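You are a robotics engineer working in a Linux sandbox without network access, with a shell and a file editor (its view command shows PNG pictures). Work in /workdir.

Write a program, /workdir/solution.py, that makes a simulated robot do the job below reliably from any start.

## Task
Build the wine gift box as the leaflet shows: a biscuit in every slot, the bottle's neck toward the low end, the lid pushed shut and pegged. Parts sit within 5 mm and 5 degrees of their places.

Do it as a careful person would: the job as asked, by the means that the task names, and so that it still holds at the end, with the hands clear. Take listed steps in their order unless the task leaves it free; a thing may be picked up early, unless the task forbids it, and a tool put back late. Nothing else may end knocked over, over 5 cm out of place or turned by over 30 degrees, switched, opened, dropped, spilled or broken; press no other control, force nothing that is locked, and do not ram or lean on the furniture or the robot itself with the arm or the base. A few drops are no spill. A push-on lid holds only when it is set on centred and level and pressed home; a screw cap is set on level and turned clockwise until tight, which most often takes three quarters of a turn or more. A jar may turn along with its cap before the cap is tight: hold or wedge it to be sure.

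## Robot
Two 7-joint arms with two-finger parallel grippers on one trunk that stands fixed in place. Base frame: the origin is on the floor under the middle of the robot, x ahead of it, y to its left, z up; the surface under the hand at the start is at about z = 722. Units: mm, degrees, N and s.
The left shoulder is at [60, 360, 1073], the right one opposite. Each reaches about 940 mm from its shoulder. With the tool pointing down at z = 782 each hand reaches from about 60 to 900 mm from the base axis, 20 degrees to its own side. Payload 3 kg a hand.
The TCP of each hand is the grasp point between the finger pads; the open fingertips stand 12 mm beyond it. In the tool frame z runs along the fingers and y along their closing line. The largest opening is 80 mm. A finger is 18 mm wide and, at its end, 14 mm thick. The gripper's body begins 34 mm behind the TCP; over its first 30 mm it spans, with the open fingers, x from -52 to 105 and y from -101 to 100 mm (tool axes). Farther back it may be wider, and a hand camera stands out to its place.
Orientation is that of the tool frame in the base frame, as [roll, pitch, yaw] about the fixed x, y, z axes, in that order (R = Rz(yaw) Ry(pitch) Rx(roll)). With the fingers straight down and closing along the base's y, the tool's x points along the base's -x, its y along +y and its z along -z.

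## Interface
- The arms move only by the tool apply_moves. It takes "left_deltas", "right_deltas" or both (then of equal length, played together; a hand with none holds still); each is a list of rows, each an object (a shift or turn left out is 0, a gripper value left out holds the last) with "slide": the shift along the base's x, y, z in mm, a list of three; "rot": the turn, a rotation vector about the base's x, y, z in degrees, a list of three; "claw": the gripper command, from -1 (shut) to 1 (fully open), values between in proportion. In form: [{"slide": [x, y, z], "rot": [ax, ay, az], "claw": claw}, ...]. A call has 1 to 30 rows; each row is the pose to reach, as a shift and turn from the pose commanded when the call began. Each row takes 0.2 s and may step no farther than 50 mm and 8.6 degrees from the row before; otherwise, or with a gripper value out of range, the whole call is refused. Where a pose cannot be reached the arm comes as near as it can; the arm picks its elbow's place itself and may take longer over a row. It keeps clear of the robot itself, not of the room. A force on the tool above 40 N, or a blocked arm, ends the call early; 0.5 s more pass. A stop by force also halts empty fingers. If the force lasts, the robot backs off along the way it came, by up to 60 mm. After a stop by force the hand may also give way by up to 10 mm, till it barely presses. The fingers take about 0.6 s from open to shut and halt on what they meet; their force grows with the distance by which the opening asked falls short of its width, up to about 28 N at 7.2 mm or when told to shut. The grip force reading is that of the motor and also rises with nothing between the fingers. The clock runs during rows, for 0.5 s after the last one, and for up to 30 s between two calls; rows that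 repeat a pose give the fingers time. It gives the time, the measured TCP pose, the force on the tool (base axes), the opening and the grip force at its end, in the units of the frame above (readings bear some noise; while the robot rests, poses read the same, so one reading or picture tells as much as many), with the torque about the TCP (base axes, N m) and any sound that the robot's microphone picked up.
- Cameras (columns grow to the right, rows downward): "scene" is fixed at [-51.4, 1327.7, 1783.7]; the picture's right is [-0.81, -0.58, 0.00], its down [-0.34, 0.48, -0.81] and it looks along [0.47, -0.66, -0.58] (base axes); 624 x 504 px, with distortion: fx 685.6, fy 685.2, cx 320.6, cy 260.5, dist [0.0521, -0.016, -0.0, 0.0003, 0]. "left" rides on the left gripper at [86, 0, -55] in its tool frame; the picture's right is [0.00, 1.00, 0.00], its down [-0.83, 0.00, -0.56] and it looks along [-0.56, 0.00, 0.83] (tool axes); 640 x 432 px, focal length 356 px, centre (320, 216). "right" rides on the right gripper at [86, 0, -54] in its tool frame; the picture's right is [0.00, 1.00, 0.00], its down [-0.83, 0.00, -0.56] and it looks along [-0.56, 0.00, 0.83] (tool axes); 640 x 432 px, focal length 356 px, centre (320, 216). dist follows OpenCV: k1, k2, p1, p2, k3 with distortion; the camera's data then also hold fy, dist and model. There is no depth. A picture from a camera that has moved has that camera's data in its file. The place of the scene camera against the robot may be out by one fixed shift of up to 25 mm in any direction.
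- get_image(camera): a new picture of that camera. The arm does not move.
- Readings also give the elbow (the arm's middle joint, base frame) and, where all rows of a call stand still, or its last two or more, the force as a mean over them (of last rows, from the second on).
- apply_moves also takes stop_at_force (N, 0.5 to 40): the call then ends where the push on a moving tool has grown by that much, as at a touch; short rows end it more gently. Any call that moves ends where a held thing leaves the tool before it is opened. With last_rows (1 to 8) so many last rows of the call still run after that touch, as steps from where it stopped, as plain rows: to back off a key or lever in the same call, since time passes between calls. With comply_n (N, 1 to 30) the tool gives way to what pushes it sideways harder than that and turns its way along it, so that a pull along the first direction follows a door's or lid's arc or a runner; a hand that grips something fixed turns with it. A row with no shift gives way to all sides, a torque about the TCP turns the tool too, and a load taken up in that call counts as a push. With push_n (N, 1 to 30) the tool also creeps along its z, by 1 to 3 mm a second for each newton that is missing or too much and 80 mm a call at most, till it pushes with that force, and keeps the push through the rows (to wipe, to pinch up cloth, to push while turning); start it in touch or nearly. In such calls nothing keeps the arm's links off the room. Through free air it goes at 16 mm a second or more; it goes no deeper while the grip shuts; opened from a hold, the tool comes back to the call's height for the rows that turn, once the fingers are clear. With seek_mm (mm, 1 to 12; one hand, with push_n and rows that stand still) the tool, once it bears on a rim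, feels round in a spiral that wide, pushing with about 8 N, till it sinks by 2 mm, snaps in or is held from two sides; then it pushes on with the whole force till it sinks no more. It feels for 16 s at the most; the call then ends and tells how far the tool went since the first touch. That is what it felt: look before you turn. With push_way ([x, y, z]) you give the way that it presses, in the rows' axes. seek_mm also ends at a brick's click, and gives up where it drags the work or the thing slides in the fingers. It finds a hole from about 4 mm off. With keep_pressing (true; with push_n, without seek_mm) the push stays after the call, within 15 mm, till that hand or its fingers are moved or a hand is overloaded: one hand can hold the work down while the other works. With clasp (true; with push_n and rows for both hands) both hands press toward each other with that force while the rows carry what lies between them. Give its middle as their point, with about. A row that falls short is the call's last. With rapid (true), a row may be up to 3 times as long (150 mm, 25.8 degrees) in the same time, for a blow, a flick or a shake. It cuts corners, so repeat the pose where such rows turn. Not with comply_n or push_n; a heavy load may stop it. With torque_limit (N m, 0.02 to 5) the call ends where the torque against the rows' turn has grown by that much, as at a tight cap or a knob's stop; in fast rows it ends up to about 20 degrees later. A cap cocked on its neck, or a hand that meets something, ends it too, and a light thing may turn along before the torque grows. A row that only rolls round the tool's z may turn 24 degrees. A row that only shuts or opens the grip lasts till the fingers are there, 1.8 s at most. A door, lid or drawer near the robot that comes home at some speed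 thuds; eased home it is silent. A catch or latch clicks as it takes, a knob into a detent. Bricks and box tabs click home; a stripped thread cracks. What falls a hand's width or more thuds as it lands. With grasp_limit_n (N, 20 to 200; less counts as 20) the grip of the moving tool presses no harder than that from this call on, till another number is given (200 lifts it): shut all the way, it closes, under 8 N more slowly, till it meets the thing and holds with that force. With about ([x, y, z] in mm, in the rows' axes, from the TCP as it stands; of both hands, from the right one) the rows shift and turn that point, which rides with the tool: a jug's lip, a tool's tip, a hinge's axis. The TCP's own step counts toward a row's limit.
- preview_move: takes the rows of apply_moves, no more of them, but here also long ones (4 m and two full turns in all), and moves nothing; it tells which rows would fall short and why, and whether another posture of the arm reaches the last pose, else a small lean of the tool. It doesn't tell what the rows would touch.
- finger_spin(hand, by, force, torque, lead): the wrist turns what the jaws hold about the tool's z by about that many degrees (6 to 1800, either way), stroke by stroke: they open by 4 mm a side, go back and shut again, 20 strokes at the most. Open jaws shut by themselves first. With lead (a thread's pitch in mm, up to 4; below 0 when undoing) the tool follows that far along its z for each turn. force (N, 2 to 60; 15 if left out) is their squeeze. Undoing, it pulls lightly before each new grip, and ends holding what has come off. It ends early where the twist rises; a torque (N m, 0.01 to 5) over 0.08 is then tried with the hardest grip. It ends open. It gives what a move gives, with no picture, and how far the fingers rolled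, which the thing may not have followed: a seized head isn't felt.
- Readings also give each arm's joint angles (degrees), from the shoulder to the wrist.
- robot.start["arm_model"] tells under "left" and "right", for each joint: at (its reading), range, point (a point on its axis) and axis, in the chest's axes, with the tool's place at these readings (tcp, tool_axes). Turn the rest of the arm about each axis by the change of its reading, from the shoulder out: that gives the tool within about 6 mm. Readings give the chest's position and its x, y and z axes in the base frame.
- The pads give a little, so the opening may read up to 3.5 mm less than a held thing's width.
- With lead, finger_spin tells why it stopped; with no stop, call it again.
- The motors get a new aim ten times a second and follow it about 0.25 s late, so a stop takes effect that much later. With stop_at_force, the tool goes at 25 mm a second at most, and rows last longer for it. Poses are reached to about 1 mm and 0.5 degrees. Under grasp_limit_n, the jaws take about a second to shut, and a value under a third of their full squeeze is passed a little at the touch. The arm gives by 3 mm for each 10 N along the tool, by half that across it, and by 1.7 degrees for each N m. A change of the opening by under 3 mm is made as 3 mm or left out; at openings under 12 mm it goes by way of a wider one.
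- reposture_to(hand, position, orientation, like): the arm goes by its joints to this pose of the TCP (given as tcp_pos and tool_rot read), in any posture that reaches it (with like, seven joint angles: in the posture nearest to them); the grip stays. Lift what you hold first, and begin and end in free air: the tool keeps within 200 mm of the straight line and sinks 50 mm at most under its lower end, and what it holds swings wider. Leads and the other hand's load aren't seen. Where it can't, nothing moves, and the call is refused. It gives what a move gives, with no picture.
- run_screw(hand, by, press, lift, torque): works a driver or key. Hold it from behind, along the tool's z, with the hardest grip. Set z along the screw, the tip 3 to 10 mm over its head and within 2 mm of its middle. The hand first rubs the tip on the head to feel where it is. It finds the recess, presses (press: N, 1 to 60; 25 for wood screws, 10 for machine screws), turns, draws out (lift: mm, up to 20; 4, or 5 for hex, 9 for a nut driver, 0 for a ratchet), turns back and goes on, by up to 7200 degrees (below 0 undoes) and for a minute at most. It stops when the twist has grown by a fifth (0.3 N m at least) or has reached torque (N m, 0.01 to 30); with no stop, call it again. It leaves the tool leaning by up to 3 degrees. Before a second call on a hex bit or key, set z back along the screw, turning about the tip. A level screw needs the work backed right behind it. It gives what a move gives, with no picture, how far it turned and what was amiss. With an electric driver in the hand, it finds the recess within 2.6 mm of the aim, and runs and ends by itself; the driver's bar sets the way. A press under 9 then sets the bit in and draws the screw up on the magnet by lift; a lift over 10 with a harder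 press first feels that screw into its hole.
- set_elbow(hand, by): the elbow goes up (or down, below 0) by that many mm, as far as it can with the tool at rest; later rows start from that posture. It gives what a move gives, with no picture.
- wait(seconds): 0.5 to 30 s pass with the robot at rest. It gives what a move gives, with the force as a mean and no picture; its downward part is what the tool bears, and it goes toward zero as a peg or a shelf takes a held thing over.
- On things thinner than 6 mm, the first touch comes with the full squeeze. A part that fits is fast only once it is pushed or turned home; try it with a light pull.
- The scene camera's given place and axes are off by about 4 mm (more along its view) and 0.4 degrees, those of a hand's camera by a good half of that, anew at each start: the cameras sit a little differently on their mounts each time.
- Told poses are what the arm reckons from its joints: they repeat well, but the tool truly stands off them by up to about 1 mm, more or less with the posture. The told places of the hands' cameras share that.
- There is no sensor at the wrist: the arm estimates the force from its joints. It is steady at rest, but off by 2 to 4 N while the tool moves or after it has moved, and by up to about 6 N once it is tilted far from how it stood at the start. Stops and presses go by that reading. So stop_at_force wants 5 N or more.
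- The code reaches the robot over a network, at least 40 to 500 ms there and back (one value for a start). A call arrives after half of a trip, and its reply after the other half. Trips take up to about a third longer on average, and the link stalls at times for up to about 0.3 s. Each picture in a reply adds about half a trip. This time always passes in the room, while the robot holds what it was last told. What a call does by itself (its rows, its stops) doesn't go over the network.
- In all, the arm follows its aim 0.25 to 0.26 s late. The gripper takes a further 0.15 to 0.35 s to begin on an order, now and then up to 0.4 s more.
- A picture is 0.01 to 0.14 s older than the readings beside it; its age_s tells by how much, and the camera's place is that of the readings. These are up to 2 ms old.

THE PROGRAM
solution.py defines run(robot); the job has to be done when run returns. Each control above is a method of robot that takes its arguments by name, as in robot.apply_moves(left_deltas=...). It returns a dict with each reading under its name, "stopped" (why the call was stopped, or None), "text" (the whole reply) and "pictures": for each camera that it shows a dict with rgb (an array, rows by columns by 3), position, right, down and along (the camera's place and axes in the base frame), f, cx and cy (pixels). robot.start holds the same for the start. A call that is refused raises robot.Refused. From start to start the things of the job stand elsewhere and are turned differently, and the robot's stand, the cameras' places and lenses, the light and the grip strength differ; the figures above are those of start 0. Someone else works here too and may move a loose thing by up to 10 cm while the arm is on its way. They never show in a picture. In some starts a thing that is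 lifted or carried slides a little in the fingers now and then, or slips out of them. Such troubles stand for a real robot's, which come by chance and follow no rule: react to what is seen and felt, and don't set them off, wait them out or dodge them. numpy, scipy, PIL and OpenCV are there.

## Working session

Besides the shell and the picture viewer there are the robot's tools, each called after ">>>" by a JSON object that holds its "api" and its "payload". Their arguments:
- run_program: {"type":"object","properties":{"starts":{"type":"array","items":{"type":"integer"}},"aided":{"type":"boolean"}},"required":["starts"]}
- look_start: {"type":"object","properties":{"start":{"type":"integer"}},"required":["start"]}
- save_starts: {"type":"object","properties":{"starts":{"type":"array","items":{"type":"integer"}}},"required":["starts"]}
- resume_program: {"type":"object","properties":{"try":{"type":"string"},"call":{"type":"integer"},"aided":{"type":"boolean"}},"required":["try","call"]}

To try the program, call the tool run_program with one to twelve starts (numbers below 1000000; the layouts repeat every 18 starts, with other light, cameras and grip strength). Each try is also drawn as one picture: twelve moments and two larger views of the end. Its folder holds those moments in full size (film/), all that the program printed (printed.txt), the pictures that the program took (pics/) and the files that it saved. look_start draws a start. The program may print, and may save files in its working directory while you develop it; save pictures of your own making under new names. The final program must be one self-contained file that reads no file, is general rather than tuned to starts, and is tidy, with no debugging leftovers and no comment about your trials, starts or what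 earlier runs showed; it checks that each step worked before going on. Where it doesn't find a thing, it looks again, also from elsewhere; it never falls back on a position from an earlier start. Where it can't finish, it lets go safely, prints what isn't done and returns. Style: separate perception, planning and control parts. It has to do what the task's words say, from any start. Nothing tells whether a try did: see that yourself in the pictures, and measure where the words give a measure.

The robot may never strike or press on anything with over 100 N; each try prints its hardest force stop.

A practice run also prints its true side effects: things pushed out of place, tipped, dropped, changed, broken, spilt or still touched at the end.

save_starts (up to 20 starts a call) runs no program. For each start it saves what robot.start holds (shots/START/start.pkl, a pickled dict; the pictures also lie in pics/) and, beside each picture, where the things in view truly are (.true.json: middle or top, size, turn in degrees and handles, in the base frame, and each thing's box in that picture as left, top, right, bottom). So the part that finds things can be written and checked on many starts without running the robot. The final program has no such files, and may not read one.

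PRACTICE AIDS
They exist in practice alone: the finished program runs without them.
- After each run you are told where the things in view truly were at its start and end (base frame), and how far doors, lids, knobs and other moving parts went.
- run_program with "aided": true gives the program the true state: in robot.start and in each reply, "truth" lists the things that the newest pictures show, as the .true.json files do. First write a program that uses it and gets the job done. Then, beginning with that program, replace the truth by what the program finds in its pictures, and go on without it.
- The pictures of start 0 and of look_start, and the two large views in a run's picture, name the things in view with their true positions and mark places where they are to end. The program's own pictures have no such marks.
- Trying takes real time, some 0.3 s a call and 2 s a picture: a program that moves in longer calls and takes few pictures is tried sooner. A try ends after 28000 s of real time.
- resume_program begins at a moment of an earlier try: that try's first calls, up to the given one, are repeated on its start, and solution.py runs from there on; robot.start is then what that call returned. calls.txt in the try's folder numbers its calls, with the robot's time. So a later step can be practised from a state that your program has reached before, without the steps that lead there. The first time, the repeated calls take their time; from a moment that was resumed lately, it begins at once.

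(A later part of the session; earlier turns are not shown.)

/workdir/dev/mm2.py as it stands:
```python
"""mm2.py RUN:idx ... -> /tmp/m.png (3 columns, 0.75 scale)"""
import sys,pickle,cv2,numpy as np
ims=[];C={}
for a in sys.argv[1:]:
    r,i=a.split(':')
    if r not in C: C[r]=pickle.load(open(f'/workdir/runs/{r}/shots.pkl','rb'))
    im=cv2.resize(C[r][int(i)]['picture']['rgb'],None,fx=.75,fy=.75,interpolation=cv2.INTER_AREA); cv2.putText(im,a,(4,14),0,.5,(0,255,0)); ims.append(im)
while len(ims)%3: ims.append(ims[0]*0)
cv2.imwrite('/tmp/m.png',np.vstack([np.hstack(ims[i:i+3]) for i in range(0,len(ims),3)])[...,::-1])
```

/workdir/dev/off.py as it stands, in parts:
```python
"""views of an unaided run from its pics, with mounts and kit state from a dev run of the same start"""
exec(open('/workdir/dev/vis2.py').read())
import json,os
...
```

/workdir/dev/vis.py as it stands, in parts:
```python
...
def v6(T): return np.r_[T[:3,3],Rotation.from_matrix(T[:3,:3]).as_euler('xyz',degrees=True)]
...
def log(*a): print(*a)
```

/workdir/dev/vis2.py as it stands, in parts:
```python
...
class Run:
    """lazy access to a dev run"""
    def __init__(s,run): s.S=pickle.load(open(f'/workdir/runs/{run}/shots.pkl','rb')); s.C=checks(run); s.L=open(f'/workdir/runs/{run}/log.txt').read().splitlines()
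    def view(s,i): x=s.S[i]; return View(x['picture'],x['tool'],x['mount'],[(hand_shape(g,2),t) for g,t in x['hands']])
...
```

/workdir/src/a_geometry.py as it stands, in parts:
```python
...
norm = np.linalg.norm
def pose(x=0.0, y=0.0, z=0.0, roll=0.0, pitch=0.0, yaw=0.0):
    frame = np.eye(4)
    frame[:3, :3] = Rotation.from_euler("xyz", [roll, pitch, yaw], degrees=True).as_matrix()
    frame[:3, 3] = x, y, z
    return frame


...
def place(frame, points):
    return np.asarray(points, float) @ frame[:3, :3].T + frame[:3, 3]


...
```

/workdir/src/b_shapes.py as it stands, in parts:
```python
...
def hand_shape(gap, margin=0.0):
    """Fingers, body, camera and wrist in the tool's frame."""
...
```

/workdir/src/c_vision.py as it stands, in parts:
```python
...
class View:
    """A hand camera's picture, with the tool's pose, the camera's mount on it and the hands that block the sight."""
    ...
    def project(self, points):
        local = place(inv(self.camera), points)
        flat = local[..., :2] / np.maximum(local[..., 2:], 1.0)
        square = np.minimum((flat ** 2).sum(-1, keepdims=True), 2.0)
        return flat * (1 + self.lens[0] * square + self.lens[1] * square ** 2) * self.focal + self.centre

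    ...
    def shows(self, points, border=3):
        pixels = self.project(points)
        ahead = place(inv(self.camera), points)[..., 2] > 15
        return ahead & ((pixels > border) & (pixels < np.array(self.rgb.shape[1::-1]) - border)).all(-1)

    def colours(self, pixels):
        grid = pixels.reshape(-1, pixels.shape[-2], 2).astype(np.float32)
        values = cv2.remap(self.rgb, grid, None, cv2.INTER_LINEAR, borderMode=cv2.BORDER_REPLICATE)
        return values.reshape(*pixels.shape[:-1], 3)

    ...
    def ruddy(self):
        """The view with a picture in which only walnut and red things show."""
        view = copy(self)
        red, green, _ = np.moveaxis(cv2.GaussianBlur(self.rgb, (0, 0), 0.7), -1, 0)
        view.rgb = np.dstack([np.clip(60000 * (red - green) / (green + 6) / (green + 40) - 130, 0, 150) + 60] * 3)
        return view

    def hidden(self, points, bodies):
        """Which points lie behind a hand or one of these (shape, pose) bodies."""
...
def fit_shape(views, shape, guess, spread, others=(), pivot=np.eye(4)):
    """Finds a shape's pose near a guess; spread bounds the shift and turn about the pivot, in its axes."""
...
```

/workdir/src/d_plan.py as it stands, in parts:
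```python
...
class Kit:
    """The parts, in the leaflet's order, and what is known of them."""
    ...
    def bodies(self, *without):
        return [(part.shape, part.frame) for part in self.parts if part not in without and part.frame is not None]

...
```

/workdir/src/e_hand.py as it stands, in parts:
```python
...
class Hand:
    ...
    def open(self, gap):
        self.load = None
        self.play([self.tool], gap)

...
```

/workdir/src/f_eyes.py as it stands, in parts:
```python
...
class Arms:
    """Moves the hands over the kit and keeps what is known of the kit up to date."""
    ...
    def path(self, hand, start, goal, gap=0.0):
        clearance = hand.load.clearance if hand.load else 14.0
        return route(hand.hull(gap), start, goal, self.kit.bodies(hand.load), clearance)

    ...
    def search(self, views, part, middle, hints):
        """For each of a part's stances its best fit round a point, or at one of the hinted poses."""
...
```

View /tmp/m.png

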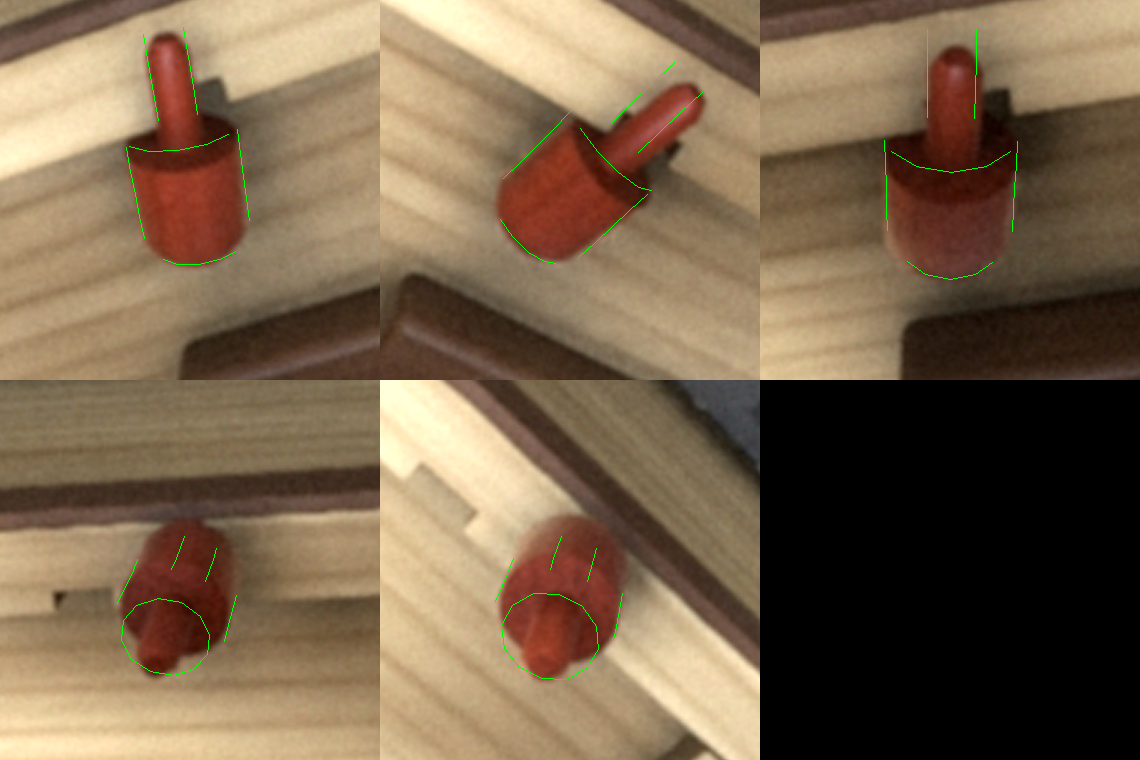

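```bash
cd /workdir; for r in 46 47 51; do echo == $r; grep -n "DROP\|>>\|find \|grip .*yoke" runs/051_start$r/log.txt | cut -c1-170 | tail -14; done; python3 dev/mm2.py 051_start46:94 051_start46:95 051_start47:101 051_start47:102 051_start51:108 051_start51:109
```

```text
== 46
567:>> Trying again: there is no way to take the body yoke.
573:   fit find body yoke [740.12 355.15 735.23   0.02  -0.4   -0.52] 50/53
574:   fit find body yoke [780.77 255.74 762.94  35.39  -0.58  89.26] 47/67
575:>> Trying again: there is no way to take the body yoke.
581:   fit find body yoke [739.93 354.93 735.95   0.1   -0.64  -0.61] 52/53
582:   fit find body yoke [776.66 254.67 755.52   0.92  -0.39  89.37] 38/44
583:>> Trying again: there is no way to take the body yoke.
589:   fit find body yoke [740.41 354.79 735.09  -0.54  -1.05  -0.56] 50/52
590:   fit find body yoke [699.39 318.6  766.32  45.79  -1.77  91.22] 50/128
591:>> Trying again: there is no way to take the body yoke.
597:   fit find body yoke [717.13 267.13 751.51  -0.65   0.07  89.89] 81/108
598:   fit find body yoke [700.57 319.58 766.66  52.03   1.18  94.42] 46/120
599:>> Trying again: there is no way to take the body yoke.
600:>> Stopped: the body yoke could not be put in its place. Not done: body_yoke, neck_yoke, bottle, start_lid, shut_lid, peg, last_check.
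== 47
648:   fit find body yoke [634.85 215.18 751.86   0.59   0.58  89.58] 58/128
649:   fit find body yoke [652.37 251.1  755.25  -1.19  -0.43 -90.27] 65/104
650:>> Trying again: there is no way to take the body yoke.
656:   fit find body yoke [635.4  223.   750.83  -0.33   0.86  89.05] 55/128
657:   fit find body yoke [647.66 219.75 755.39  -0.11  -0.91 -90.42] 58/96
667:   fit find body yoke [634.48 243.63 752.16   0.12   0.65 -89.72] 55/136
668:   fit find body yoke [648.56 251.23 754.27   7.33  -0.18 -90.12] 64/103
669:>> Trying again: there is no way to take the body yoke.
675:   fit find body yoke [639.73 247.96 753.66   0.76   0.33 -89.96] 53/128
676:   fit find body yoke [647.28 219.46 754.4    0.19  -0.26 -90.18] 60/96
686:   fit find body yoke [634.64 243.08 751.8   -0.08   0.02  89.95] 57/136
687:   fit find body yoke [646.57 251.41 754.81  -1.68  -0.02 -90.04] 62/102
688:>> Trying again: there is no way to take the body yoke.
689:>> Stopped: the body yoke could not be put in its place. Not done: body_yoke, neck_yoke, bottle, start_lid, shut_lid, peg, last_check.
== 51
655:   fit find neck yoke [916.1  170.8  733.17   0.1   -0.3  -78.04] 49/59
656:   fit find neck yoke [791.68 114.54 755.65   1.63   1.19  89.21] 76/116
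657:>> Trying again: there is no way to take the neck yoke.
663:   fit find neck yoke [795.5  113.32 756.    -3.85   0.53  89.31] 100/162
664:   fit find neck yoke [792.82 118.49 768.39  27.92  -2.21  90.99] 106/172
665:>> Trying again: there is no way to take the neck yoke.
671:   fit find neck yoke [789.4  116.2  767.22  25.77  -4.15  90.71] 100/168
672:   fit find neck yoke [788.75 114.68 758.38  -3.9   -2.44  91.14] 91/143
675:   fit find neck yoke [792.98 113.32 771.3   19.15  -2.34  91.76] 133/263
676:   fit find neck yoke [791.76 114.7  752.96  -5.86   2.18  88.47] 111/202
679:   fit find neck yoke [795.97 115.68 764.45  20.63  -3.61  90.33] 188/350
680:   fit find neck yoke [790.87 116.05 755.31  -6.37   1.48  88.59] 135/264
681:>> Trying again: there is no way to take the neck yoke.
682:>> Stopped: the neck yoke could not be put in its place. Not done: neck_yoke, bottle, start_lid, shut_lid, peg, last_check.
```

View /tmp/m.png

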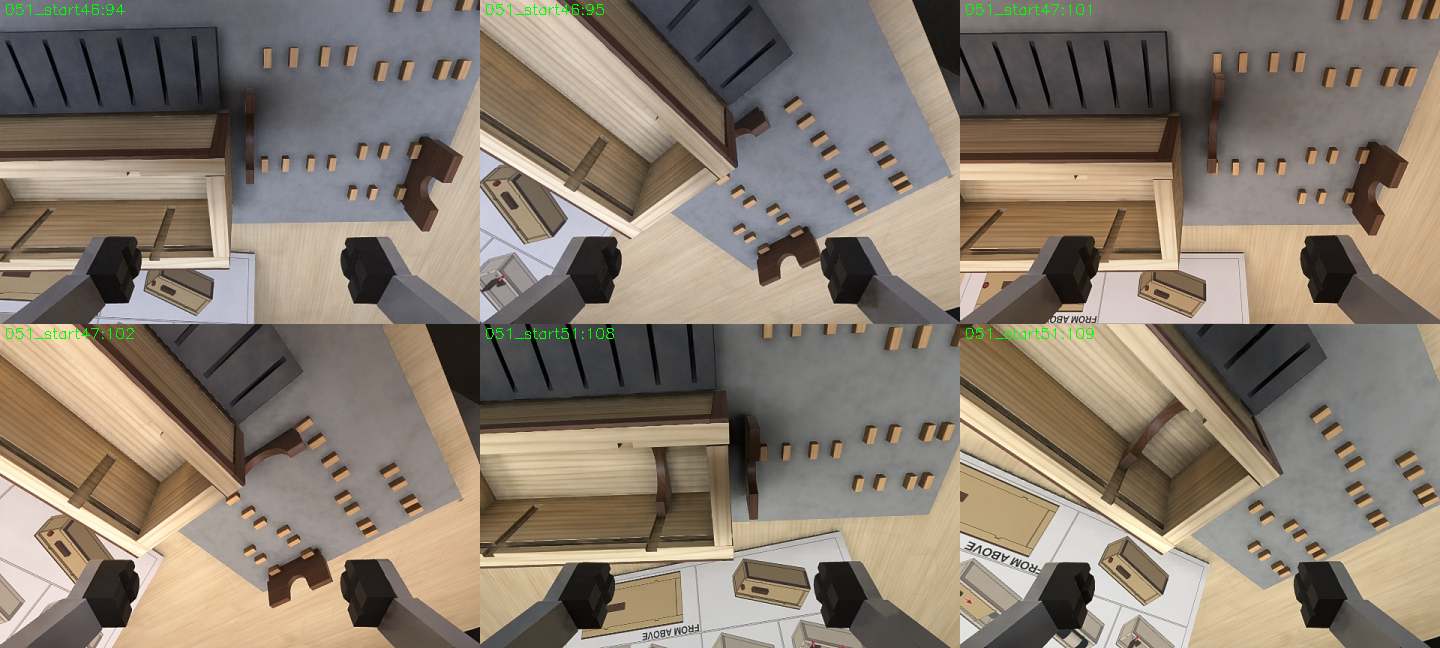

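```bash
cd /workdir; cat > /tmp/yokeset.py <<'E'
exec(open('/workdir/dev/vis2.py').read())
import re,os
out=[]
for f in sorted(glob.glob('/workdir/runs/04[0-9]*/log.txt')+glob.glob('/workdir/runs/05*/log.txt')):
    run=f.split('/')[-2]
    L=open(f).read().splitlines()
    hits=[i for i,l in enumerate(L) if re.match(r'   fit find \w+ yoke',l) and not re.match(r'   fit find \w+ yoke',L[i-1])]
    if not hits or not os.path.exists(f.replace('log.txt','shots.pkl')): continue
    R=Run(run); seen=[]
    for h in hits:
        name=' '.join(L[h].split()[2:4])
        # pictures since the last non-search line
        pics=[]
        for l in L[:h][::-1]:
            m=re.search(r'picture (\d+) left',l)
            if m: pics.append(int(m.group(1)))
            if len(pics)==2 or l.startswith('>>'): break
        pics=pics[::-1]
        if len(pics)<2: continue
        tr=[(t['centre'],t['yaw'],t['tilt']) for t in (R.S[pics[-1]].get('truth') or []) if name.split()[0] in t['name'] and 'yoke' in t['name']]
        k=Kit()
        C=[c for c in R.C.values() if c['call']<=R.S[pics[-1]]['call']]
        for p in k.parts:
            p.frame=R.S[pics[-1]]['frames'].get(p.name)
            p.seated=C[-1]['state']['parts'][p.name][1] if C else p in (*k.biscuits,*k.sides,*k.ends)
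        key=(name,str(tr))
        if seen.count(key)>=(1 if tr else 3): continue
        seen.append(key)
        out.append(dict(run=run,name=name,pics=pics,S=[R.S[i] for i in pics],truth=tr,log=(L[h],L[h+1]),frames={p.name:(p.frame,p.seated) for p in k.parts}))
pickle.dump(out,open('/tmp/yokeset.pkl','wb')); print(len(out))
for o in out: print(o['run'],o['name'],o['pics'],o['truth'],v6(o['frames'][o['name']][0])[:3].round(0),o['log'][0][21:],o['log'][1][21:])
E
python3 /tmp/yokeset.py 2>&1 | cut -c1-230
```

```text
Traceback (most recent call last):
  File "/tmp/yokeset.py", line 9, in <module>
    R=Run(run); seen=[]
  File "<string>", line 14, in __init__
  File "<string>", line 32, in checks
IndexError: list index out of range
```

```bash
cd /workdir; sed -i 's|R=Run(run); seen=\[\]|R=Run.__new__(Run); R.S=pickle.load(open(f.replace("log.txt","shots.pkl"),"rb")); R.C=checks(run) if os.path.exists(f.replace("log.txt","checks.pkl")) else {}; seen=[]|' /tmp/yokeset.py; python3 /tmp/yokeset.py 2>&1 | cut -c1-230
```

```text
55
040_start91 body yoke [1, 2] [([727.0, 399.0, 738.0], -48.0, 90)] [746. 421. 750.]  [742.67 418.48 741.91   1.31  -0.41 -48.77] 56/128  [724.81 397.52 738.92  -0.58  -0.27 131.71] 99/107
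041_start91 body yoke [1, 2] [([733.0, 403.0, 744.0], -37.0, 90)] [746. 421. 750.]  [737.96 411.32 734.9    1.29   0.66 143.87] 52/128  [731.1  400.42 744.81  -0.18   6.18 143.49] 102/112
041_start91 body yoke [3, 4] [([736.0, 402.0, 744.0], -35.0, 90)] [731. 400. 745.]  [728.38 400.08 746.3    7.07   6.6  144.29] 48/128  [734.39 400.2  744.51  -0.6    7.05 144.52] 108/114
041_start91 body yoke [7, 8] [([743.0, 401.0, 745.0], -34.0, 94)] [735. 399. 745.]  [737.67 397.62 745.09   9.23   4.6  146.15] 46/128  [741.6  398.9  745.37  -3.71   3.06 147.13] 89/103
041_start91 body yoke [11, 12] [([742.0, 409.0, 745.0], -34.0, 90)] [743. 400. 746.]  [747.   399.83 745.97   1.96   2.31 143.48] 41/128  [740.48 406.69 745.03  -0.29   6.73 146.23] 114/121
041_start91 body yoke [13, 14] [([749.0, 410.0, 745.0], -34.0, 90)] [740. 407. 745.]  [744.49 407.46 747.54   1.51   8.23 148.31] 39/128  [747.65 407.65 745.43  -0.17   7.24 146.33] 110/123
041_start91 body yoke [16, 17] [([830.0, 316.0, 862.0], 0.0, 0)] [834. 315. 842.]  [828.54 316.19 843.01  -0.45  -0.17 179.76] 89/96  [922.2  223.28 742.37   7.4   -2.15  91.48] 50/88
041_start91 body yoke [19, 20] [([678.0, 431.0, 745.0], 87.0, 88)] [697. 429. 750.]  [676.48 459.16 741.01  -0.77  -0.4  -85.02] 59/132  [675.81 431.4  744.96   1.89   5.88  87.42] 112/120
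041_start91 body yoke [22, 23] [([718.0, 423.0, 738.0], 115.0, 90)] [676. 430. 745.]  [739.03 435.07 742.12  -0.43  -0.56 -65.44] 49/128  [714.72 421.86 739.26  -0.25  -0.11 115.13] 125/128
041_start91 body yoke [25, 26] [([738.0, 425.0, 738.0], 118.0, 90)] [716. 422. 739.]  [747.96 420.42 742.79  -0.31   0.74  91.82] 54/136  [735.37 423.8  738.48  -0.58  -0.08 117.96] 124/128
041_start91 body yoke [28, 29] [([947.0, 343.0, 726.0], 68.0, 90)] [834. 315. 842.]  [914.27 217.98 742.39   2.07  -0.16  89.6 ] 55/100  [ 948.11  342.03  725.91    0.07    0.25 -111.79] 82/88
042_start91 body yoke [1, 2] [([722.0, 469.0, 738.0], 61.0, 90)] [746. 453. 750.]  [ 780.38  334.41  751.08   -4.88    0.65 -178.94] 45/68  [721.66 468.31 739.77   1.5   -0.02  60.73] 107/112
043_start91 body yoke [1, 2] [([728.0, 467.0, 744.0], 59.0, 96)] [746. 453. 750.]  [739.72 493.38 741.26  -0.62  -0.17  93.05] 55/136  [727.15 466.36 744.75  -7.38  -4.11  58.35] 95/104
043_start91 body yoke [4, 5] [([723.0, 312.0, 862.0], -180.0, 0)] [724. 313. 842.]  [ 722.71  312.06  842.56   -0.45    0.   -179.63] 91/96  [691.24 254.91 750.87   5.35  -3.68  91.53] 65/118
043_start91 body yoke [7, 8] [([726.0, 536.0, 750.0], -4.0, 51)] [726. 512. 750.]  [723.13 517.1  750.6   -8.81   1.04  -2.69] 70/136  [725.4  535.16 752.21  -1.48   1.98  -4.16] 58/94
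044_start91 body yoke [1, 2] [([723.0, 469.0, 738.0], 61.0, 90)] [746. 453. 750.]  [ 786.11  334.42  750.54   -4.92    0.28 -179.26] 40/68  [722.19 468.62 740.11   2.11  -0.11  61.15] 110/117
044_start91 body yoke [3, 4] [([723.0, 476.0, 738.0], 60.0, 90)] [722. 469. 740.]  [726.39 465.75 742.17   7.7   -0.53  59.84] 40/88  [722.33 475.48 738.92   0.41  -0.03  60.1 ] 113/120
044_start91 body yoke [6, 7] [([833.0, 312.0, 862.0], -180.0, 0)] [834. 312. 842.]  [ 832.01  311.57  842.97    0.13    0.12 -179.79] 124/136  [924.46 177.56 737.97 -11.71   0.6   88.98] 53/95
044_start91 body yoke [9, 10] [([726.0, 537.0, 750.0], 175.0, 51)] [726. 512. 750.]  [721.73 517.56 747.66  -7.71   0.34  -0.56] 61/136  [713.85 501.91 761.48  49.15   0.16 175.01] 64/134
044_start91 body yoke [14, 15] [([726.0, 537.0, 747.0], 177.0, 67)] [726. 537. 750.]  [724.44 534.41 747.22  40.38  -0.19  -6.01] 55/122  [725.47 536.78 747.46  22.9    1.25  -2.24] 95/104
045_start91 body yoke [1, 2] [([724.0, 468.0, 738.0], 60.0, 90)] [746. 453. 750.]  [774.58 335.86 753.94  -1.45  -0.84   0.75] 52/79  [722.4  467.64 740.01   2.04  -0.85  60.45] 108/117
045_start91 body yoke [3, 4] [([724.0, 476.0, 738.0], 60.0, 90)] [722. 468. 740.]  [726.47 463.55 739.62   0.88  -0.97  60.22] 41/88  [722.75 475.02 739.45   1.75  -0.05  60.02] 113/120
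045_start91 body yoke [6, 7] [([834.0, 312.0, 862.0], -180.0, 0)] [834. 312. 842.]  [ 833.37  311.7   842.67   -0.19   -0.02 -179.75] 93/96  [936.97 250.02 726.63   2.54  -6.45  94.78] 55/89
045_start91 body yoke [9, 10] [([726.0, 537.0, 750.0], 175.0, 53)] [726. 512. 750.]  [725.84 517.13 752.66  10.2    1.71  -3.18] 48/88  [725.07 537.92 749.2   39.16  -7.74 -10.21] 75/112
045_start91 body yoke [14, 15] [([725.0, 535.0, 746.0], -180.0, 67)] [725. 538. 749.]  [720.42 535.17 742.84  52.44  -8.4   -9.91] 52/121  [724.27 534.76 746.07  23.55  -0.05   0.15] 105/117
045_start91 body yoke [16, 17] [([748.0, 535.0, 746.0], 180.0, 67)] [724. 535. 746.]  [719.49 540.31 746.84  13.67  -0.6   -0.49] 55/88  [748.21 535.05 745.39  21.71  -0.23  -0.25] 94/104
045_start91 body yoke [20, 21] [([754.0, 537.0, 738.0], 179.0, 90)] [748. 535. 747.]  [763.95 520.42 744.83   0.15   0.37   0.71] 44/88  [753.2  536.2  739.2    0.55   0.04  -0.45] 99/104
045_start91 body yoke [23, 24] [([724.0, 313.0, 862.0], 0.0, 0)] [724. 313. 842.]  [ 723.1   313.13  842.42   -0.53   -0.03 -179.81] 91/96  [689.26 254.62 754.79  -2.78   1.18  89.42] 64/99
045_start91 body yoke [26, 27] [([749.0, 526.0, 744.0], -103.0, 88)] [729. 533. 750.]  [731.84 528.88 751.14   4.24  -0.08  73.69] 50/88  [ 748.63  526.3   744.23    1.23    6.83 -103.3 ] 96/104
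045_start91 body yoke [29, 30] [([726.0, 151.0, 862.0], 0.0, 0)] [725. 151. 842.]  [726.09 151.66 842.23   0.21   0.13   0.04] 88/96  [805.67 111.62 759.6   32.01   1.21  89.29] 64/108
045_start91 neck yoke [46, 47] [([723.0, 456.0, 744.0], -64.0, 83)] [753. 471. 750.]  [733.28 455.18 741.19   1.03   0.12 113.7 ] 76/172  [722.79 455.98 744.02   6.58  -2.67 115.69] 161/172
045_start91 neck yoke [49, 50] [([724.0, 313.0, 869.0], -1.0, 0)] [725. 312. 842.]  [723.16 312.92 842.45  -0.22  -0.01 179.49] 126/134  [689.48 253.45 749.8    3.17   4.35  88.6 ] 80/145
045_start91 neck yoke [52, 53] [([697.0, 483.0, 747.0], -165.0, 88)] [701. 456. 750.]  [754.92 336.23 742.18  -0.9    0.13  -0.08] 72/128  [696.74 483.01 747.37   2.28   9.49  14.81] 147/148
045_start91 neck yoke [55, 56] [([724.0, 311.0, 869.0], 0.0, 0)] [725. 312. 842.]  [723.08 311.19 842.68  -0.24  -0.08 179.91] 129/134  [687.13 254.46 754.9    3.05  -0.1   90.27] 87/153
045_start91 neck yoke [58, 59] [([686.0, 591.0, 739.0], -4.0, 115)] [688. 559. 750.]  [684.87 561.01 749.36   2.48   0.08  -2.93] 60/122  [685.66 589.78 740.08 -24.31  -0.46  -2.77] 125/132
045_start91 neck yoke [60, 61] [([688.0, 596.0, 736.0], -1.0, 112)] [686. 590. 740.]  [687.75 582.21 739.14  -4.59  -0.13  -2.34] 79/161  [688.   594.84 737.53 -21.25   0.48  -0.05] 124/136
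045_start91 neck yoke [64, 65] [([700.0, 618.0, 726.0], 0.0, 90)] [688. 595. 736.]  [687.6  593.54 733.08 -18.71   0.18  -0.01] 86/184  [699.38 616.49 728.55  -2.05   0.58   0.13] 124/128
045_start91 neck yoke [68, 69] [([714.0, 642.0, 726.0], 0.0, 90)] [700. 617. 728.]  [704.24 617.07 733.09 -18.75   0.5   -0.05] 86/184  [712.59 640.21 729.03  -0.65   1.18   0.31] 130/136
045_start91 neck yoke [71, 72] [([724.0, 309.0, 869.0], 179.0, 0)] [725. 312. 842.]  [723.74 308.93 842.56  -0.18   0.   178.77] 131/134  [686.93 254.16 754.47  -0.69  -0.06  89.78] 86/137
051_start46 body yoke [94, 95] [] [744. 345. 871.]  [744.03 345.64 875.     1.76   1.74   0.82] 33/96  [699.17 284.07 766.3   44.88   1.    91.83] 56/128
051_start46 body yoke [95, 96] [] [744. 345. 871.]  [740.02 355.13 734.91   0.08  -0.19  -0.5 ] 113/116  [802.93 217.95 757.66  17.32   0.56  89.85] 91/165
051_start46 body yoke [97, 98] [] [740. 355. 735.]  [739.73 354.94 735.71   0.24   0.05  -0.65] 52/53  [771.72 258.   762.12 -21.52  -0.6   89.27] 36/43
051_start47 body yoke [98, 99] [] [650. 555. 796.]  [652.46 554.8  734.3    0.15  -0.53  -0.54] 74/79  [ 788.71  565.59  745.66    8.63   -2.28 -179.57] 57/99
051_start47 body yoke [101, 102] [] [739. 355. 870.]  [743.29 355.32 872.81   5.14   1.47   0.94] 33/96  [775.4  259.44 755.45  -0.55  -0.55  89.28] 36/42
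051_start47 body yoke [103, 104] [] [775. 259. 755.]  [771.38 262.04 755.03  -0.18   0.42  90.26] 39/100  [723.12 383.73 748.04  35.92  -3.6   12.27] 36/87
051_start48 neck yoke [108, 109] [] [797. 385. 870.]  [917.44 266.09 723.07   0.49  -0.7   95.33] 51/81  [782.16 385.07 747.73  -0.08   0.08 144.27] 113/119
051_start48 neck yoke [111, 112] [] [723. 231. 842.]  [725.22 232.38 841.65  -0.03   0.13 179.37] 128/134  [662.2  252.21 753.49   1.14   0.01 -90.03] 83/133
051_start50 body yoke [94, 95] [] [655. 544. 869.]  [650.97 555.72 734.82   0.65   0.22   0.43] 76/80  [ 716.22  559.12  745.54   -2.26   -1.19 -179.18] 63/120
051_start51 neck yoke [108, 109] [] [787. 324. 871.]  [923.99 224.81 723.06   1.43  -0.6  -78.31] 62/77  [909.82 227.1  764.37  22.51   3.92  98.3 ] 37/45
051_start51 neck yoke [110, 111] [] [924. 225. 723.]  [912.6  211.62 733.23   0.57   0.62 101.78] 71/113  [1005.17  134.37  738.11   -7.02    6.46   95.85] 115/184
051_start51 neck yoke [112, 113] [] [1005.  134.  738.]  [916.53 152.33 735.87  -0.21  -0.65 -78.54] 61/76  [789.34 112.63 754.34  44.88   0.05  90.45] 70/108
051_start52 neck yoke [110, 111] [] [800. 555. 866.]  [800.63 554.94 733.84   0.44  -0.13   0.51] 109/114  [801.25 567.15 739.42  22.51   1.79 179.31] 80/182
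051_start53 body yoke [94, 95] [] [691. 461. 870.]  [679.73 487.51 744.41   0.34   0.08  -0.16] 81/88  [ 771.97  515.54  754.37   17.38   -2.48 -175.39] 59/144
051_start53 neck yoke [111, 112] [] [796. 465. 870.]  [805.35 548.39 732.61   3.36   0.66   0.51] 51/146  [798.09 476.73 749.33   0.23   0.27 179.  ] 154/160
051_start53 neck yoke [114, 115] [] [723. 313. 842.]  [722.95 312.49 841.96   0.01  -0.1  179.46] 123/134  [663.1  254.55 754.    -0.99  -0.59 -90.08] 74/117
```

```bash
cd /workdir; cat > /tmp/t4.py <<'E'
exec(open('/workdir/dev/vis2.py').read())
D=pickle.load(open('/tmp/yokeset.pkl','rb'))
want=[('041',7),('041',28),('042',1),('043',7),('044',9),('045',9),('045',29),('045',52),('045',58),('045',64),('051_start46',94),('051_start46',97),('051_start47',98),('051_start47',101),('051_start48',108),('051_start51',108),('051_start53',94),('051_start53',111)]
sel=[o for o in D if any(o['run'].startswith(r) and o['pics'][0]==p for r,p in want)][int(sys.argv[1])::2]
def mk(o):
    k=Kit()
    for p in k.parts: p.frame,p.seated=o['frames'][p.name]
    V=[View(x['picture'],x['tool'],x['mount'],[(hand_shape(g,2),t) for g,t in x['hands']]) for x in o['S']]
    return k,V
for o in sel:
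    k,V=mk(o); a=Arms.__new__(Arms); a.kit=k; part=[p for p in k.parts if p.name==o['name']][0]; part.seated=False
    print(o['run'],o['pics'],o['truth'])
    for name,fv in (('ruddy',[v.ruddy() for v in V]),):
        t=time.time(); fits=a.search(fv,part,part.frame[:3,3],[part.frame])
        print('  ',name,*[f'{v6(f.frame).round(0)} {f.matched:.0f}/{f.visible}' for f in fits],f'{time.time()-t:.0f}s')
        f2=[fit_shape(V,st.shape,f.frame,(2,2,2,3,2,2),k.bodies(part)) for st,f in zip(part.stances,fits)]
        print('   ->rgb',*[f'{v6(f.frame).round(0)} {f.matched:.0f}/{f.visible}' for f in f2])
E
export OMP_NUM_THREADS=1 OPENBLAS_NUM_THREADS=1; (python3 /tmp/t4.py 0 > /tmp/o0 2>&1 &  python3 /tmp/t4.py 1 > /tmp/o1 2>&1; wait); cat /tmp/o0 /tmp/o1 | sed 's/  */ /g' | cut -c1-200
```

```text
041_start91 [7, 8] [([743.0, 401.0, 745.0], -34.0, 94)]
 ruddy [730. 392. 745. 9. 4. 147.] 25/128 [741. 400. 746. -4. 2. 146.] 36/102 10s
 ->rgb [730. 392. 746. 8. 3. 147.] 41/128 [743. 401. 746. -4. 3. 147.] 87/103
042_start91 [1, 2] [([722.0, 469.0, 738.0], 61.0, 90)]
 ruddy [796. 551. 743. 0. 1. 5.] 61/111 [721. 469. 738. 0. 2. 61.] 64/104 15s
 ->rgb [796. 550. 742. 1. 1. 4.] 51/112 [722. 469. 739. 1. -0. 61.] 95/104
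044_start91 [9, 10] [([726.0, 537.0, 750.0], 175.0, 51)]
 ruddy [719. 532. 737. 2. -0. 171.] 65/136 [725. 538. 750. 42. 1. -4.] 79/115 12s
 ->rgb [719. 533. 737. 2. 0. 173.] 74/136 [726. 537. 750. 41. 0. -5.] 88/114
045_start91 [29, 30] [([726.0, 151.0, 862.0], 0.0, 0)]
 ruddy [726. 152. 842. 1. 0. -0.] 62/93 [781. 171. 756. 2. -3. -90.] 4/15 8s
 ->rgb [726. 152. 842. 0. 0. 0.] 87/97 [781. 171. 756. 2. -3. -90.] 7/17
045_start91 [58, 59] [([686.0, 591.0, 739.0], -4.0, 115)]
 ruddy [685. 575. 737. 2. -1. 178.] 73/174 [ 688. 592. 730. 17. -5. -179.] 86/161 31s
 ->rgb [685. 575. 736. 4. -1. 177.] 91/178 [ 687. 592. 731. 15. -5. -180.] 93/161
051_start46 [94, 95] []
 ruddy [746. 345. 874. 1. 2. -0.] 19/96 [787. 485. 758. 5. 5. 85.] 37/144 7s
 ->rgb [746. 345. 875. 2. 1. 0.] 38/96 [786. 485. 759. 4. 4. 85.] 47/144
051_start47 [98, 99] []
 ruddy [652. 555. 734. -0. 0. -0.] 48/70 [653. 556. 748. -24. -2. -1.] 32/103 17s
 ->rgb [652. 555. 734. -0. -0. -0.] 70/76 [653. 559. 749. -26. -2. 0.] 48/103
051_start48 [108, 109] []
 ruddy [783. 359. 752. 1. 1. -32.] 35/70 [783. 385. 743. -8. 1. 143.] 73/114 11s
 ->rgb [782. 357. 751. 3. 1. -31.] 22/65 [782. 386. 744. -10. 1. 144.] 83/116
051_start53 [94, 95] []
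 ruddy [682. 494. 736. -2. 0. 180.] 47/84 [ 659. 498. 745. 8. 0. -172.] 40/128 12s
 ->rgb [681. 493. 736. 1. 1. 179.] 58/88 [ 659. 498. 745. 8. 0. -172.] 40/126
041_start91 [28, 29] [([947.0, 343.0, 726.0], 68.0, 90)]
 ruddy [ 926. 331. 723. 3. -0. -113.] 62/91 [ 946. 343. 723. 5. -1. -113.] 65/85 19s
 ->rgb [ 925. 332. 723. 1. -0. -113.] 44/88 [ 947. 343. 724. 2. -0. -112.] 77/88
043_start91 [7, 8] [([726.0, 536.0, 750.0], -4.0, 51)]
 ruddy [725. 522. 748. -10. 0. -3.] 55/136 [ 726. 542. 750. 2. 2. -176.] 44/111 11s
 ->rgb [724. 521. 749. -11. -0. -4.] 72/136 [ 726. 542. 749. 2. 1. -176.] 41/111
045_start91 [9, 10] [([726.0, 537.0, 750.0], 175.0, 53)]
 ruddy [707. 536. 750. -0. -0. -13.] 55/128 [724. 538. 749. 41. -1. -4.] 80/115 13s
 ->rgb [707. 536. 750. 1. -1. -12.] 57/128 [725. 537. 750. 38. -0. -4.] 103/113
045_start91 [52, 53] [([697.0, 483.0, 747.0], -165.0, 88)]
 ruddy [ 701. 465. 740. -0. 0. -164.] 64/131 [696. 484. 745. 6. 8. 16.] 100/148 25s
 ->rgb [ 700. 464. 740. -1. 1. -164.] 60/125 [697. 483. 747. 3. 9. 15.] 147/148
045_start91 [64, 65] [([700.0, 618.0, 726.0], 0.0, 90)]
 ruddy [691. 595. 739. -10. -0. 0.] 80/183 [701. 615. 726. -20. 1. -0.] 94/136 41s
 ->rgb [691. 593. 740. -13. 0. -0.] 60/184 [700. 613. 726. -19. 1. 0.] 66/136
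051_start46 [97, 98] []
 ruddy [741. 356. 736. 2. -1. -2.] 34/52 [792. 495. 749. -9. -3. 92.] 40/144 8s
 ->rgb [740. 355. 736. 0. -1. -1.] 51/53 [793. 495. 750. -9. -3. 91.] 61/144
051_start47 [101, 102] []
 ruddy [743. 351. 871. -3. -0. -1.] 15/96 [723. 372. 743. 68. -1. -4.] 30/70 7s
 ->rgb [744. 351. 873. -1. 1. -0.] 35/96 [722. 372. 743. 68. -1. -4.] 41/68
051_start51 [108, 109] []
 ruddy [782. 322. 873. 10. -3. 3.] 14/170 [798. 402. 747. -4. 8. 86.] 36/120 6s
 ->rgb [783. 320. 869. 13. -1. 2.] 68/190 [800. 401. 748. -3. 8. 87.] 41/130
051_start53 [111, 112] []
 ruddy [813. 499. 735. 0. -1. 109.] 54/184 [798. 477. 746. -2. 0. 179.] 110/158 22s
 ->rgb [813. 497. 734. -1. -1. 109.] 57/184 [799. 477. 748. -0. 1. 179.] 152/158
```

```bash
cd /workdir; cat > /tmp/t5.py <<'E'
exec(open('/workdir/dev/vis2.py').read())
D=pickle.load(open('/tmp/yokeset.pkl','rb'))
def mk(o):
    k=Kit()
    for p in k.parts: p.frame,p.seated=o['frames'][p.name]
    V=[View(x['picture'],x['tool'],x['mount'],[(hand_shape(g,2),t) for g,t in x['hands']]) for x in o['S']]
    return k,V
rows=[]
for o in D:
    k,V=mk(o); part=[p for p in k.parts if p.name==o['name']][0]; others=k.bodies(part)
    for st,l in zip(part.stances,o['log']):
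        fr=pose(*[float(x) for x in l.split('[')[1].split(']')[0].split()]); m,n=map(int,l.split()[-1].split('/'))
        if m/max(n,1)<0.58: continue
        pts=place(fr,np.concatenate([np.linspace(lo,hi,7)[2:-2] for _,lo,hi in st.shape.blocks]))
        C=np.concatenate([v.colours(v.project(pts)[None])[0][v.shows(pts)&~v.hidden(pts,others)] for v in V])
        if not len(C): rows.append((0,o['run'],o['pics'],m,n,'unseen')); continue
        r,g,b=C.T
        rows.append((round(float(np.median(60000*(r-g)/(g+6)/(g+40)))),o['run'],o['pics'],m,n,len(C),np.median(C,0).round(0),'r/g',round(float(np.median(r/(g+1))),2),'(r-g)/(r-b)',round(float(np.median((r-g)/(r-b+1))),2),v6(fr)[:3].round(0),(np.round(norm(np.subtract(o['truth'][0][0][:2],fr[:2,3]))) if o['truth'] else '')))
for r in sorted(rows,key=lambda r:r[0]): print(*r)
E
python3 /tmp/t5.py | sed 's/  */ /g'
```

```text
-16 051_start53 [114, 115] 74 117 18 [51. 53. 56.] r/g 0.95 (r-g)/(r-b) 0.51 [663. 255. 754.] 
-9 051_start48 [111, 112] 83 133 18 [51. 51. 55.] r/g 0.97 (r-g)/(r-b) 0.26 [662. 252. 753.] 
-6 045_start91 [23, 24] 64 99 18 [63. 62. 69.] r/g 0.97 (r-g)/(r-b) 0.15 [689. 255. 755.] 68.0
-5 045_start91 [71, 72] 86 137 18 [67. 66. 72.] r/g 0.97 (r-g)/(r-b) 0.14 [687. 254. 754.] 66.0
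21 051_start46 [97, 98] 36 43 5 [197. 187. 169.] r/g 1.08 (r-g)/(r-b) 0.45 [772. 258. 762.] 
23 045_start91 [6, 7] 55 89 14 [228. 207. 175.] r/g 1.09 (r-g)/(r-b) 0.39 [937. 250. 727.] 120.0
29 045_start91 [29, 30] 64 108 16 [211. 190. 161.] r/g 1.1 (r-g)/(r-b) 0.42 [806. 112. 760.] 89.0
29 051_start48 [108, 109] 51 81 7 [169. 154. 130.] r/g 1.09 (r-g)/(r-b) 0.37 [917. 266. 723.] 
29 051_start51 [110, 111] 71 113 11 [212. 189. 152.] r/g 1.11 (r-g)/(r-b) 0.36 [913. 212. 733.] 
31 051_start51 [108, 109] 37 45 3 [208. 186. 149.] r/g 1.11 (r-g)/(r-b) 0.38 [910. 227. 764.] 
33 051_start51 [108, 109] 62 77 6 [187. 166. 134.] r/g 1.11 (r-g)/(r-b) 0.36 [924. 225. 723.] 
34 051_start51 [112, 113] 61 76 5 [181. 162. 130.] r/g 1.11 (r-g)/(r-b) 0.37 [917. 152. 736.] 
35 051_start47 [101, 102] 36 42 4 [240. 209. 172.] r/g 1.14 (r-g)/(r-b) 0.45 [775. 259. 755.] 
40 051_start51 [110, 111] 115 184 18 [186. 162. 119.] r/g 1.13 (r-g)/(r-b) 0.37 [1005. 134. 738.] 
44 051_start51 [112, 113] 70 108 12 [135. 119. 96.] r/g 1.11 (r-g)/(r-b) 0.37 [789. 113. 754.] 
50 045_start91 [16, 17] 55 88 18 [127. 108. 100.] r/g 1.15 (r-g)/(r-b) 0.66 [719. 540. 747.] 29.0
56 042_start91 [1, 2] 45 68 9 [121. 95. 82.] r/g 1.13 (r-g)/(r-b) 0.42 [780. 334. 751.] 147.0
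80 045_start91 [1, 2] 52 79 17 [105. 87. 69.] r/g 1.16 (r-g)/(r-b) 0.47 [775. 336. 754.] 141.0
88 044_start91 [1, 2] 40 68 9 [111. 92. 74.] r/g 1.19 (r-g)/(r-b) 0.45 [786. 334. 751.] 149.0
110 041_start91 [7, 8] 89 103 18 [126. 99. 93.] r/g 1.26 (r-g)/(r-b) 0.77 [742. 399. 745.] 3.0
119 045_start91 [26, 27] 96 104 18 [131. 100. 86.] r/g 1.29 (r-g)/(r-b) 0.74 [749. 526. 744.] 0.0
131 043_start91 [1, 2] 95 104 18 [117. 89. 81.] r/g 1.29 (r-g)/(r-b) 0.74 [727. 466. 745.] 1.0
134 041_start91 [13, 14] 110 123 18 [126. 95. 86.] r/g 1.32 (r-g)/(r-b) 0.74 [748. 408. 745.] 3.0
136 041_start91 [3, 4] 108 114 18 [129. 97. 86.] r/g 1.31 (r-g)/(r-b) 0.72 [734. 400. 745.] 2.0
142 041_start91 [1, 2] 102 112 18 [109. 84. 75.] r/g 1.3 (r-g)/(r-b) 0.74 [731. 400. 745.] 3.0
145 041_start91 [11, 12] 114 121 18 [118. 87. 79.] r/g 1.31 (r-g)/(r-b) 0.74 [740. 407. 745.] 3.0
150 045_start91 [3, 4] 113 120 18 [124. 93. 79.] r/g 1.34 (r-g)/(r-b) 0.7 [723. 475. 739.] 2.0
153 040_start91 [1, 2] 99 107 18 [96. 73. 67.] r/g 1.3 (r-g)/(r-b) 0.74 [725. 398. 739.] 3.0
159 041_start91 [22, 23] 125 128 18 [123. 89. 77.] r/g 1.35 (r-g)/(r-b) 0.71 [715. 422. 739.] 3.0
159 041_start91 [25, 26] 124 128 18 [118. 87. 75.] r/g 1.33 (r-g)/(r-b) 0.7 [735. 424. 738.] 3.0
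159 044_start91 [3, 4] 113 120 18 [125. 90. 79.] r/g 1.35 (r-g)/(r-b) 0.71 [722. 475. 739.] 1.0
169 042_start91 [1, 2] 107 112 18 [99. 74. 65.] r/g 1.34 (r-g)/(r-b) 0.72 [722. 468. 740.] 1.0
172 041_start91 [28, 29] 82 88 18 [142. 99. 81.] r/g 1.41 (r-g)/(r-b) 0.67 [948. 342. 726.] 1.0
173 045_start91 [1, 2] 108 117 18 [101. 73. 62.] r/g 1.33 (r-g)/(r-b) 0.72 [722. 468. 740.] 2.0
173 045_start91 [20, 21] 99 104 18 [120. 90. 77.] r/g 1.38 (r-g)/(r-b) 0.7 [753. 536. 739.] 1.0
175 045_start91 [64, 65] 124 128 18 [119. 85. 73.] r/g 1.37 (r-g)/(r-b) 0.71 [699. 616. 729.] 2.0
177 045_start91 [16, 17] 94 104 18 [130. 89. 75.] r/g 1.37 (r-g)/(r-b) 0.68 [748. 535. 745.] 0.0
179 045_start91 [14, 15] 105 117 18 [109. 80. 66.] r/g 1.34 (r-g)/(r-b) 0.7 [724. 535. 746.] 1.0
180 044_start91 [1, 2] 110 117 18 [101. 74. 65.] r/g 1.34 (r-g)/(r-b) 0.72 [722. 469. 740.] 1.0
181 045_start91 [68, 69] 130 136 18 [117. 83. 69.] r/g 1.38 (r-g)/(r-b) 0.68 [713. 640. 729.] 2.0
183 044_start91 [14, 15] 95 104 18 [117. 85. 70.] r/g 1.35 (r-g)/(r-b) 0.71 [725. 537. 747.] 1.0
201 051_start48 [108, 109] 113 119 15 [83. 63. 54.] r/g 1.32 (r-g)/(r-b) 0.68 [782. 385. 748.] 
202 045_start91 [52, 53] 147 148 18 [115. 81. 65.] r/g 1.43 (r-g)/(r-b) 0.67 [697. 483. 747.] 0.0
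203 041_start91 [19, 20] 112 120 18 [102. 73. 60.] r/g 1.39 (r-g)/(r-b) 0.66 [676. 431. 745.] 2.0
206 045_start91 [46, 47] 161 172 18 [93. 67. 52.] r/g 1.39 (r-g)/(r-b) 0.68 [723. 456. 744.] 0.0
207 045_start91 [9, 10] 75 112 18 [102. 73. 63.] r/g 1.4 (r-g)/(r-b) 0.66 [725. 538. 749.] 1.0
208 043_start91 [7, 8] 58 94 18 [110. 77. 61.] r/g 1.41 (r-g)/(r-b) 0.67 [725. 535. 752.] 1.0
218 051_start50 [94, 95] 76 80 18 [86. 59. 46.] r/g 1.38 (r-g)/(r-b) 0.61 [651. 556. 735.] 
226 051_start53 [111, 112] 154 160 18 [82. 59. 47.] r/g 1.38 (r-g)/(r-b) 0.64 [798. 477. 749.] 
228 045_start91 [58, 59] 125 132 18 [104. 72. 53.] r/g 1.44 (r-g)/(r-b) 0.64 [686. 590. 740.] 1.0
230 051_start46 [97, 98] 52 53 13 [53. 36. 28.] r/g 1.31 (r-g)/(r-b) 0.69 [740. 355. 736.] 
230 051_start53 [94, 95] 81 88 18 [55. 40. 34.] r/g 1.33 (r-g)/(r-b) 0.61 [680. 488. 744.] 
235 045_start91 [60, 61] 124 136 18 [109. 74. 57.] r/g 1.45 (r-g)/(r-b) 0.64 [688. 595. 738.] 1.0
255 041_start91 [16, 17] 89 96 18 [65. 46. 35.] r/g 1.41 (r-g)/(r-b) 0.64 [829. 316. 843.] 1.0
271 044_start91 [6, 7] 124 136 18 [68. 48. 33.] r/g 1.42 (r-g)/(r-b) 0.61 [832. 312. 843.] 1.0
284 051_start47 [98, 99] 74 79 18 [69. 47. 37.] r/g 1.45 (r-g)/(r-b) 0.66 [652. 555. 734.] 
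289 045_start91 [29, 30] 88 96 18 [74. 49. 37.] r/g 1.42 (r-g)/(r-b) 0.65 [726. 152. 842.] 1.0
298 045_start91 [6, 7] 93 96 18 [62. 40. 31.] r/g 1.44 (r-g)/(r-b) 0.66 [833. 312. 843.] 1.0
302 051_start46 [95, 96] 113 116 13 [44. 31. 27.] r/g 1.39 (r-g)/(r-b) 0.7 [740. 355. 735.] 
312 045_start91 [23, 24] 91 96 18 [72. 49. 33.] r/g 1.46 (r-g)/(r-b) 0.62 [723. 313. 842.] 1.0
319 051_start48 [111, 112] 128 134 18 [50. 35. 23.] r/g 1.44 (r-g)/(r-b) 0.58 [725. 232. 842.] 
335 043_start91 [4, 5] 91 96 18 [63. 40. 27.] r/g 1.49 (r-g)/(r-b) 0.64 [723. 312. 843.] 0.0
338 051_start52 [110, 111] 109 114 18 [45. 30. 22.] r/g 1.44 (r-g)/(r-b) 0.62 [801. 555. 734.] 
340 045_start91 [49, 50] 126 134 18 [57. 36. 24.] r/g 1.48 (r-g)/(r-b) 0.58 [723. 313. 842.] 1.0
345 045_start91 [71, 72] 131 134 18 [51. 33. 23.] r/g 1.48 (r-g)/(r-b) 0.6 [724. 309. 843.] 0.0
400 051_start53 [114, 115] 123 134 18 [42. 27. 16.] r/g 1.49 (r-g)/(r-b) 0.56 [723. 312. 842.] 
406 045_start91 [55, 56] 129 134 18 [50. 31. 20.] r/g 1.52 (r-g)/(r-b) 0.61 [723. 311. 843.] 1.0
```

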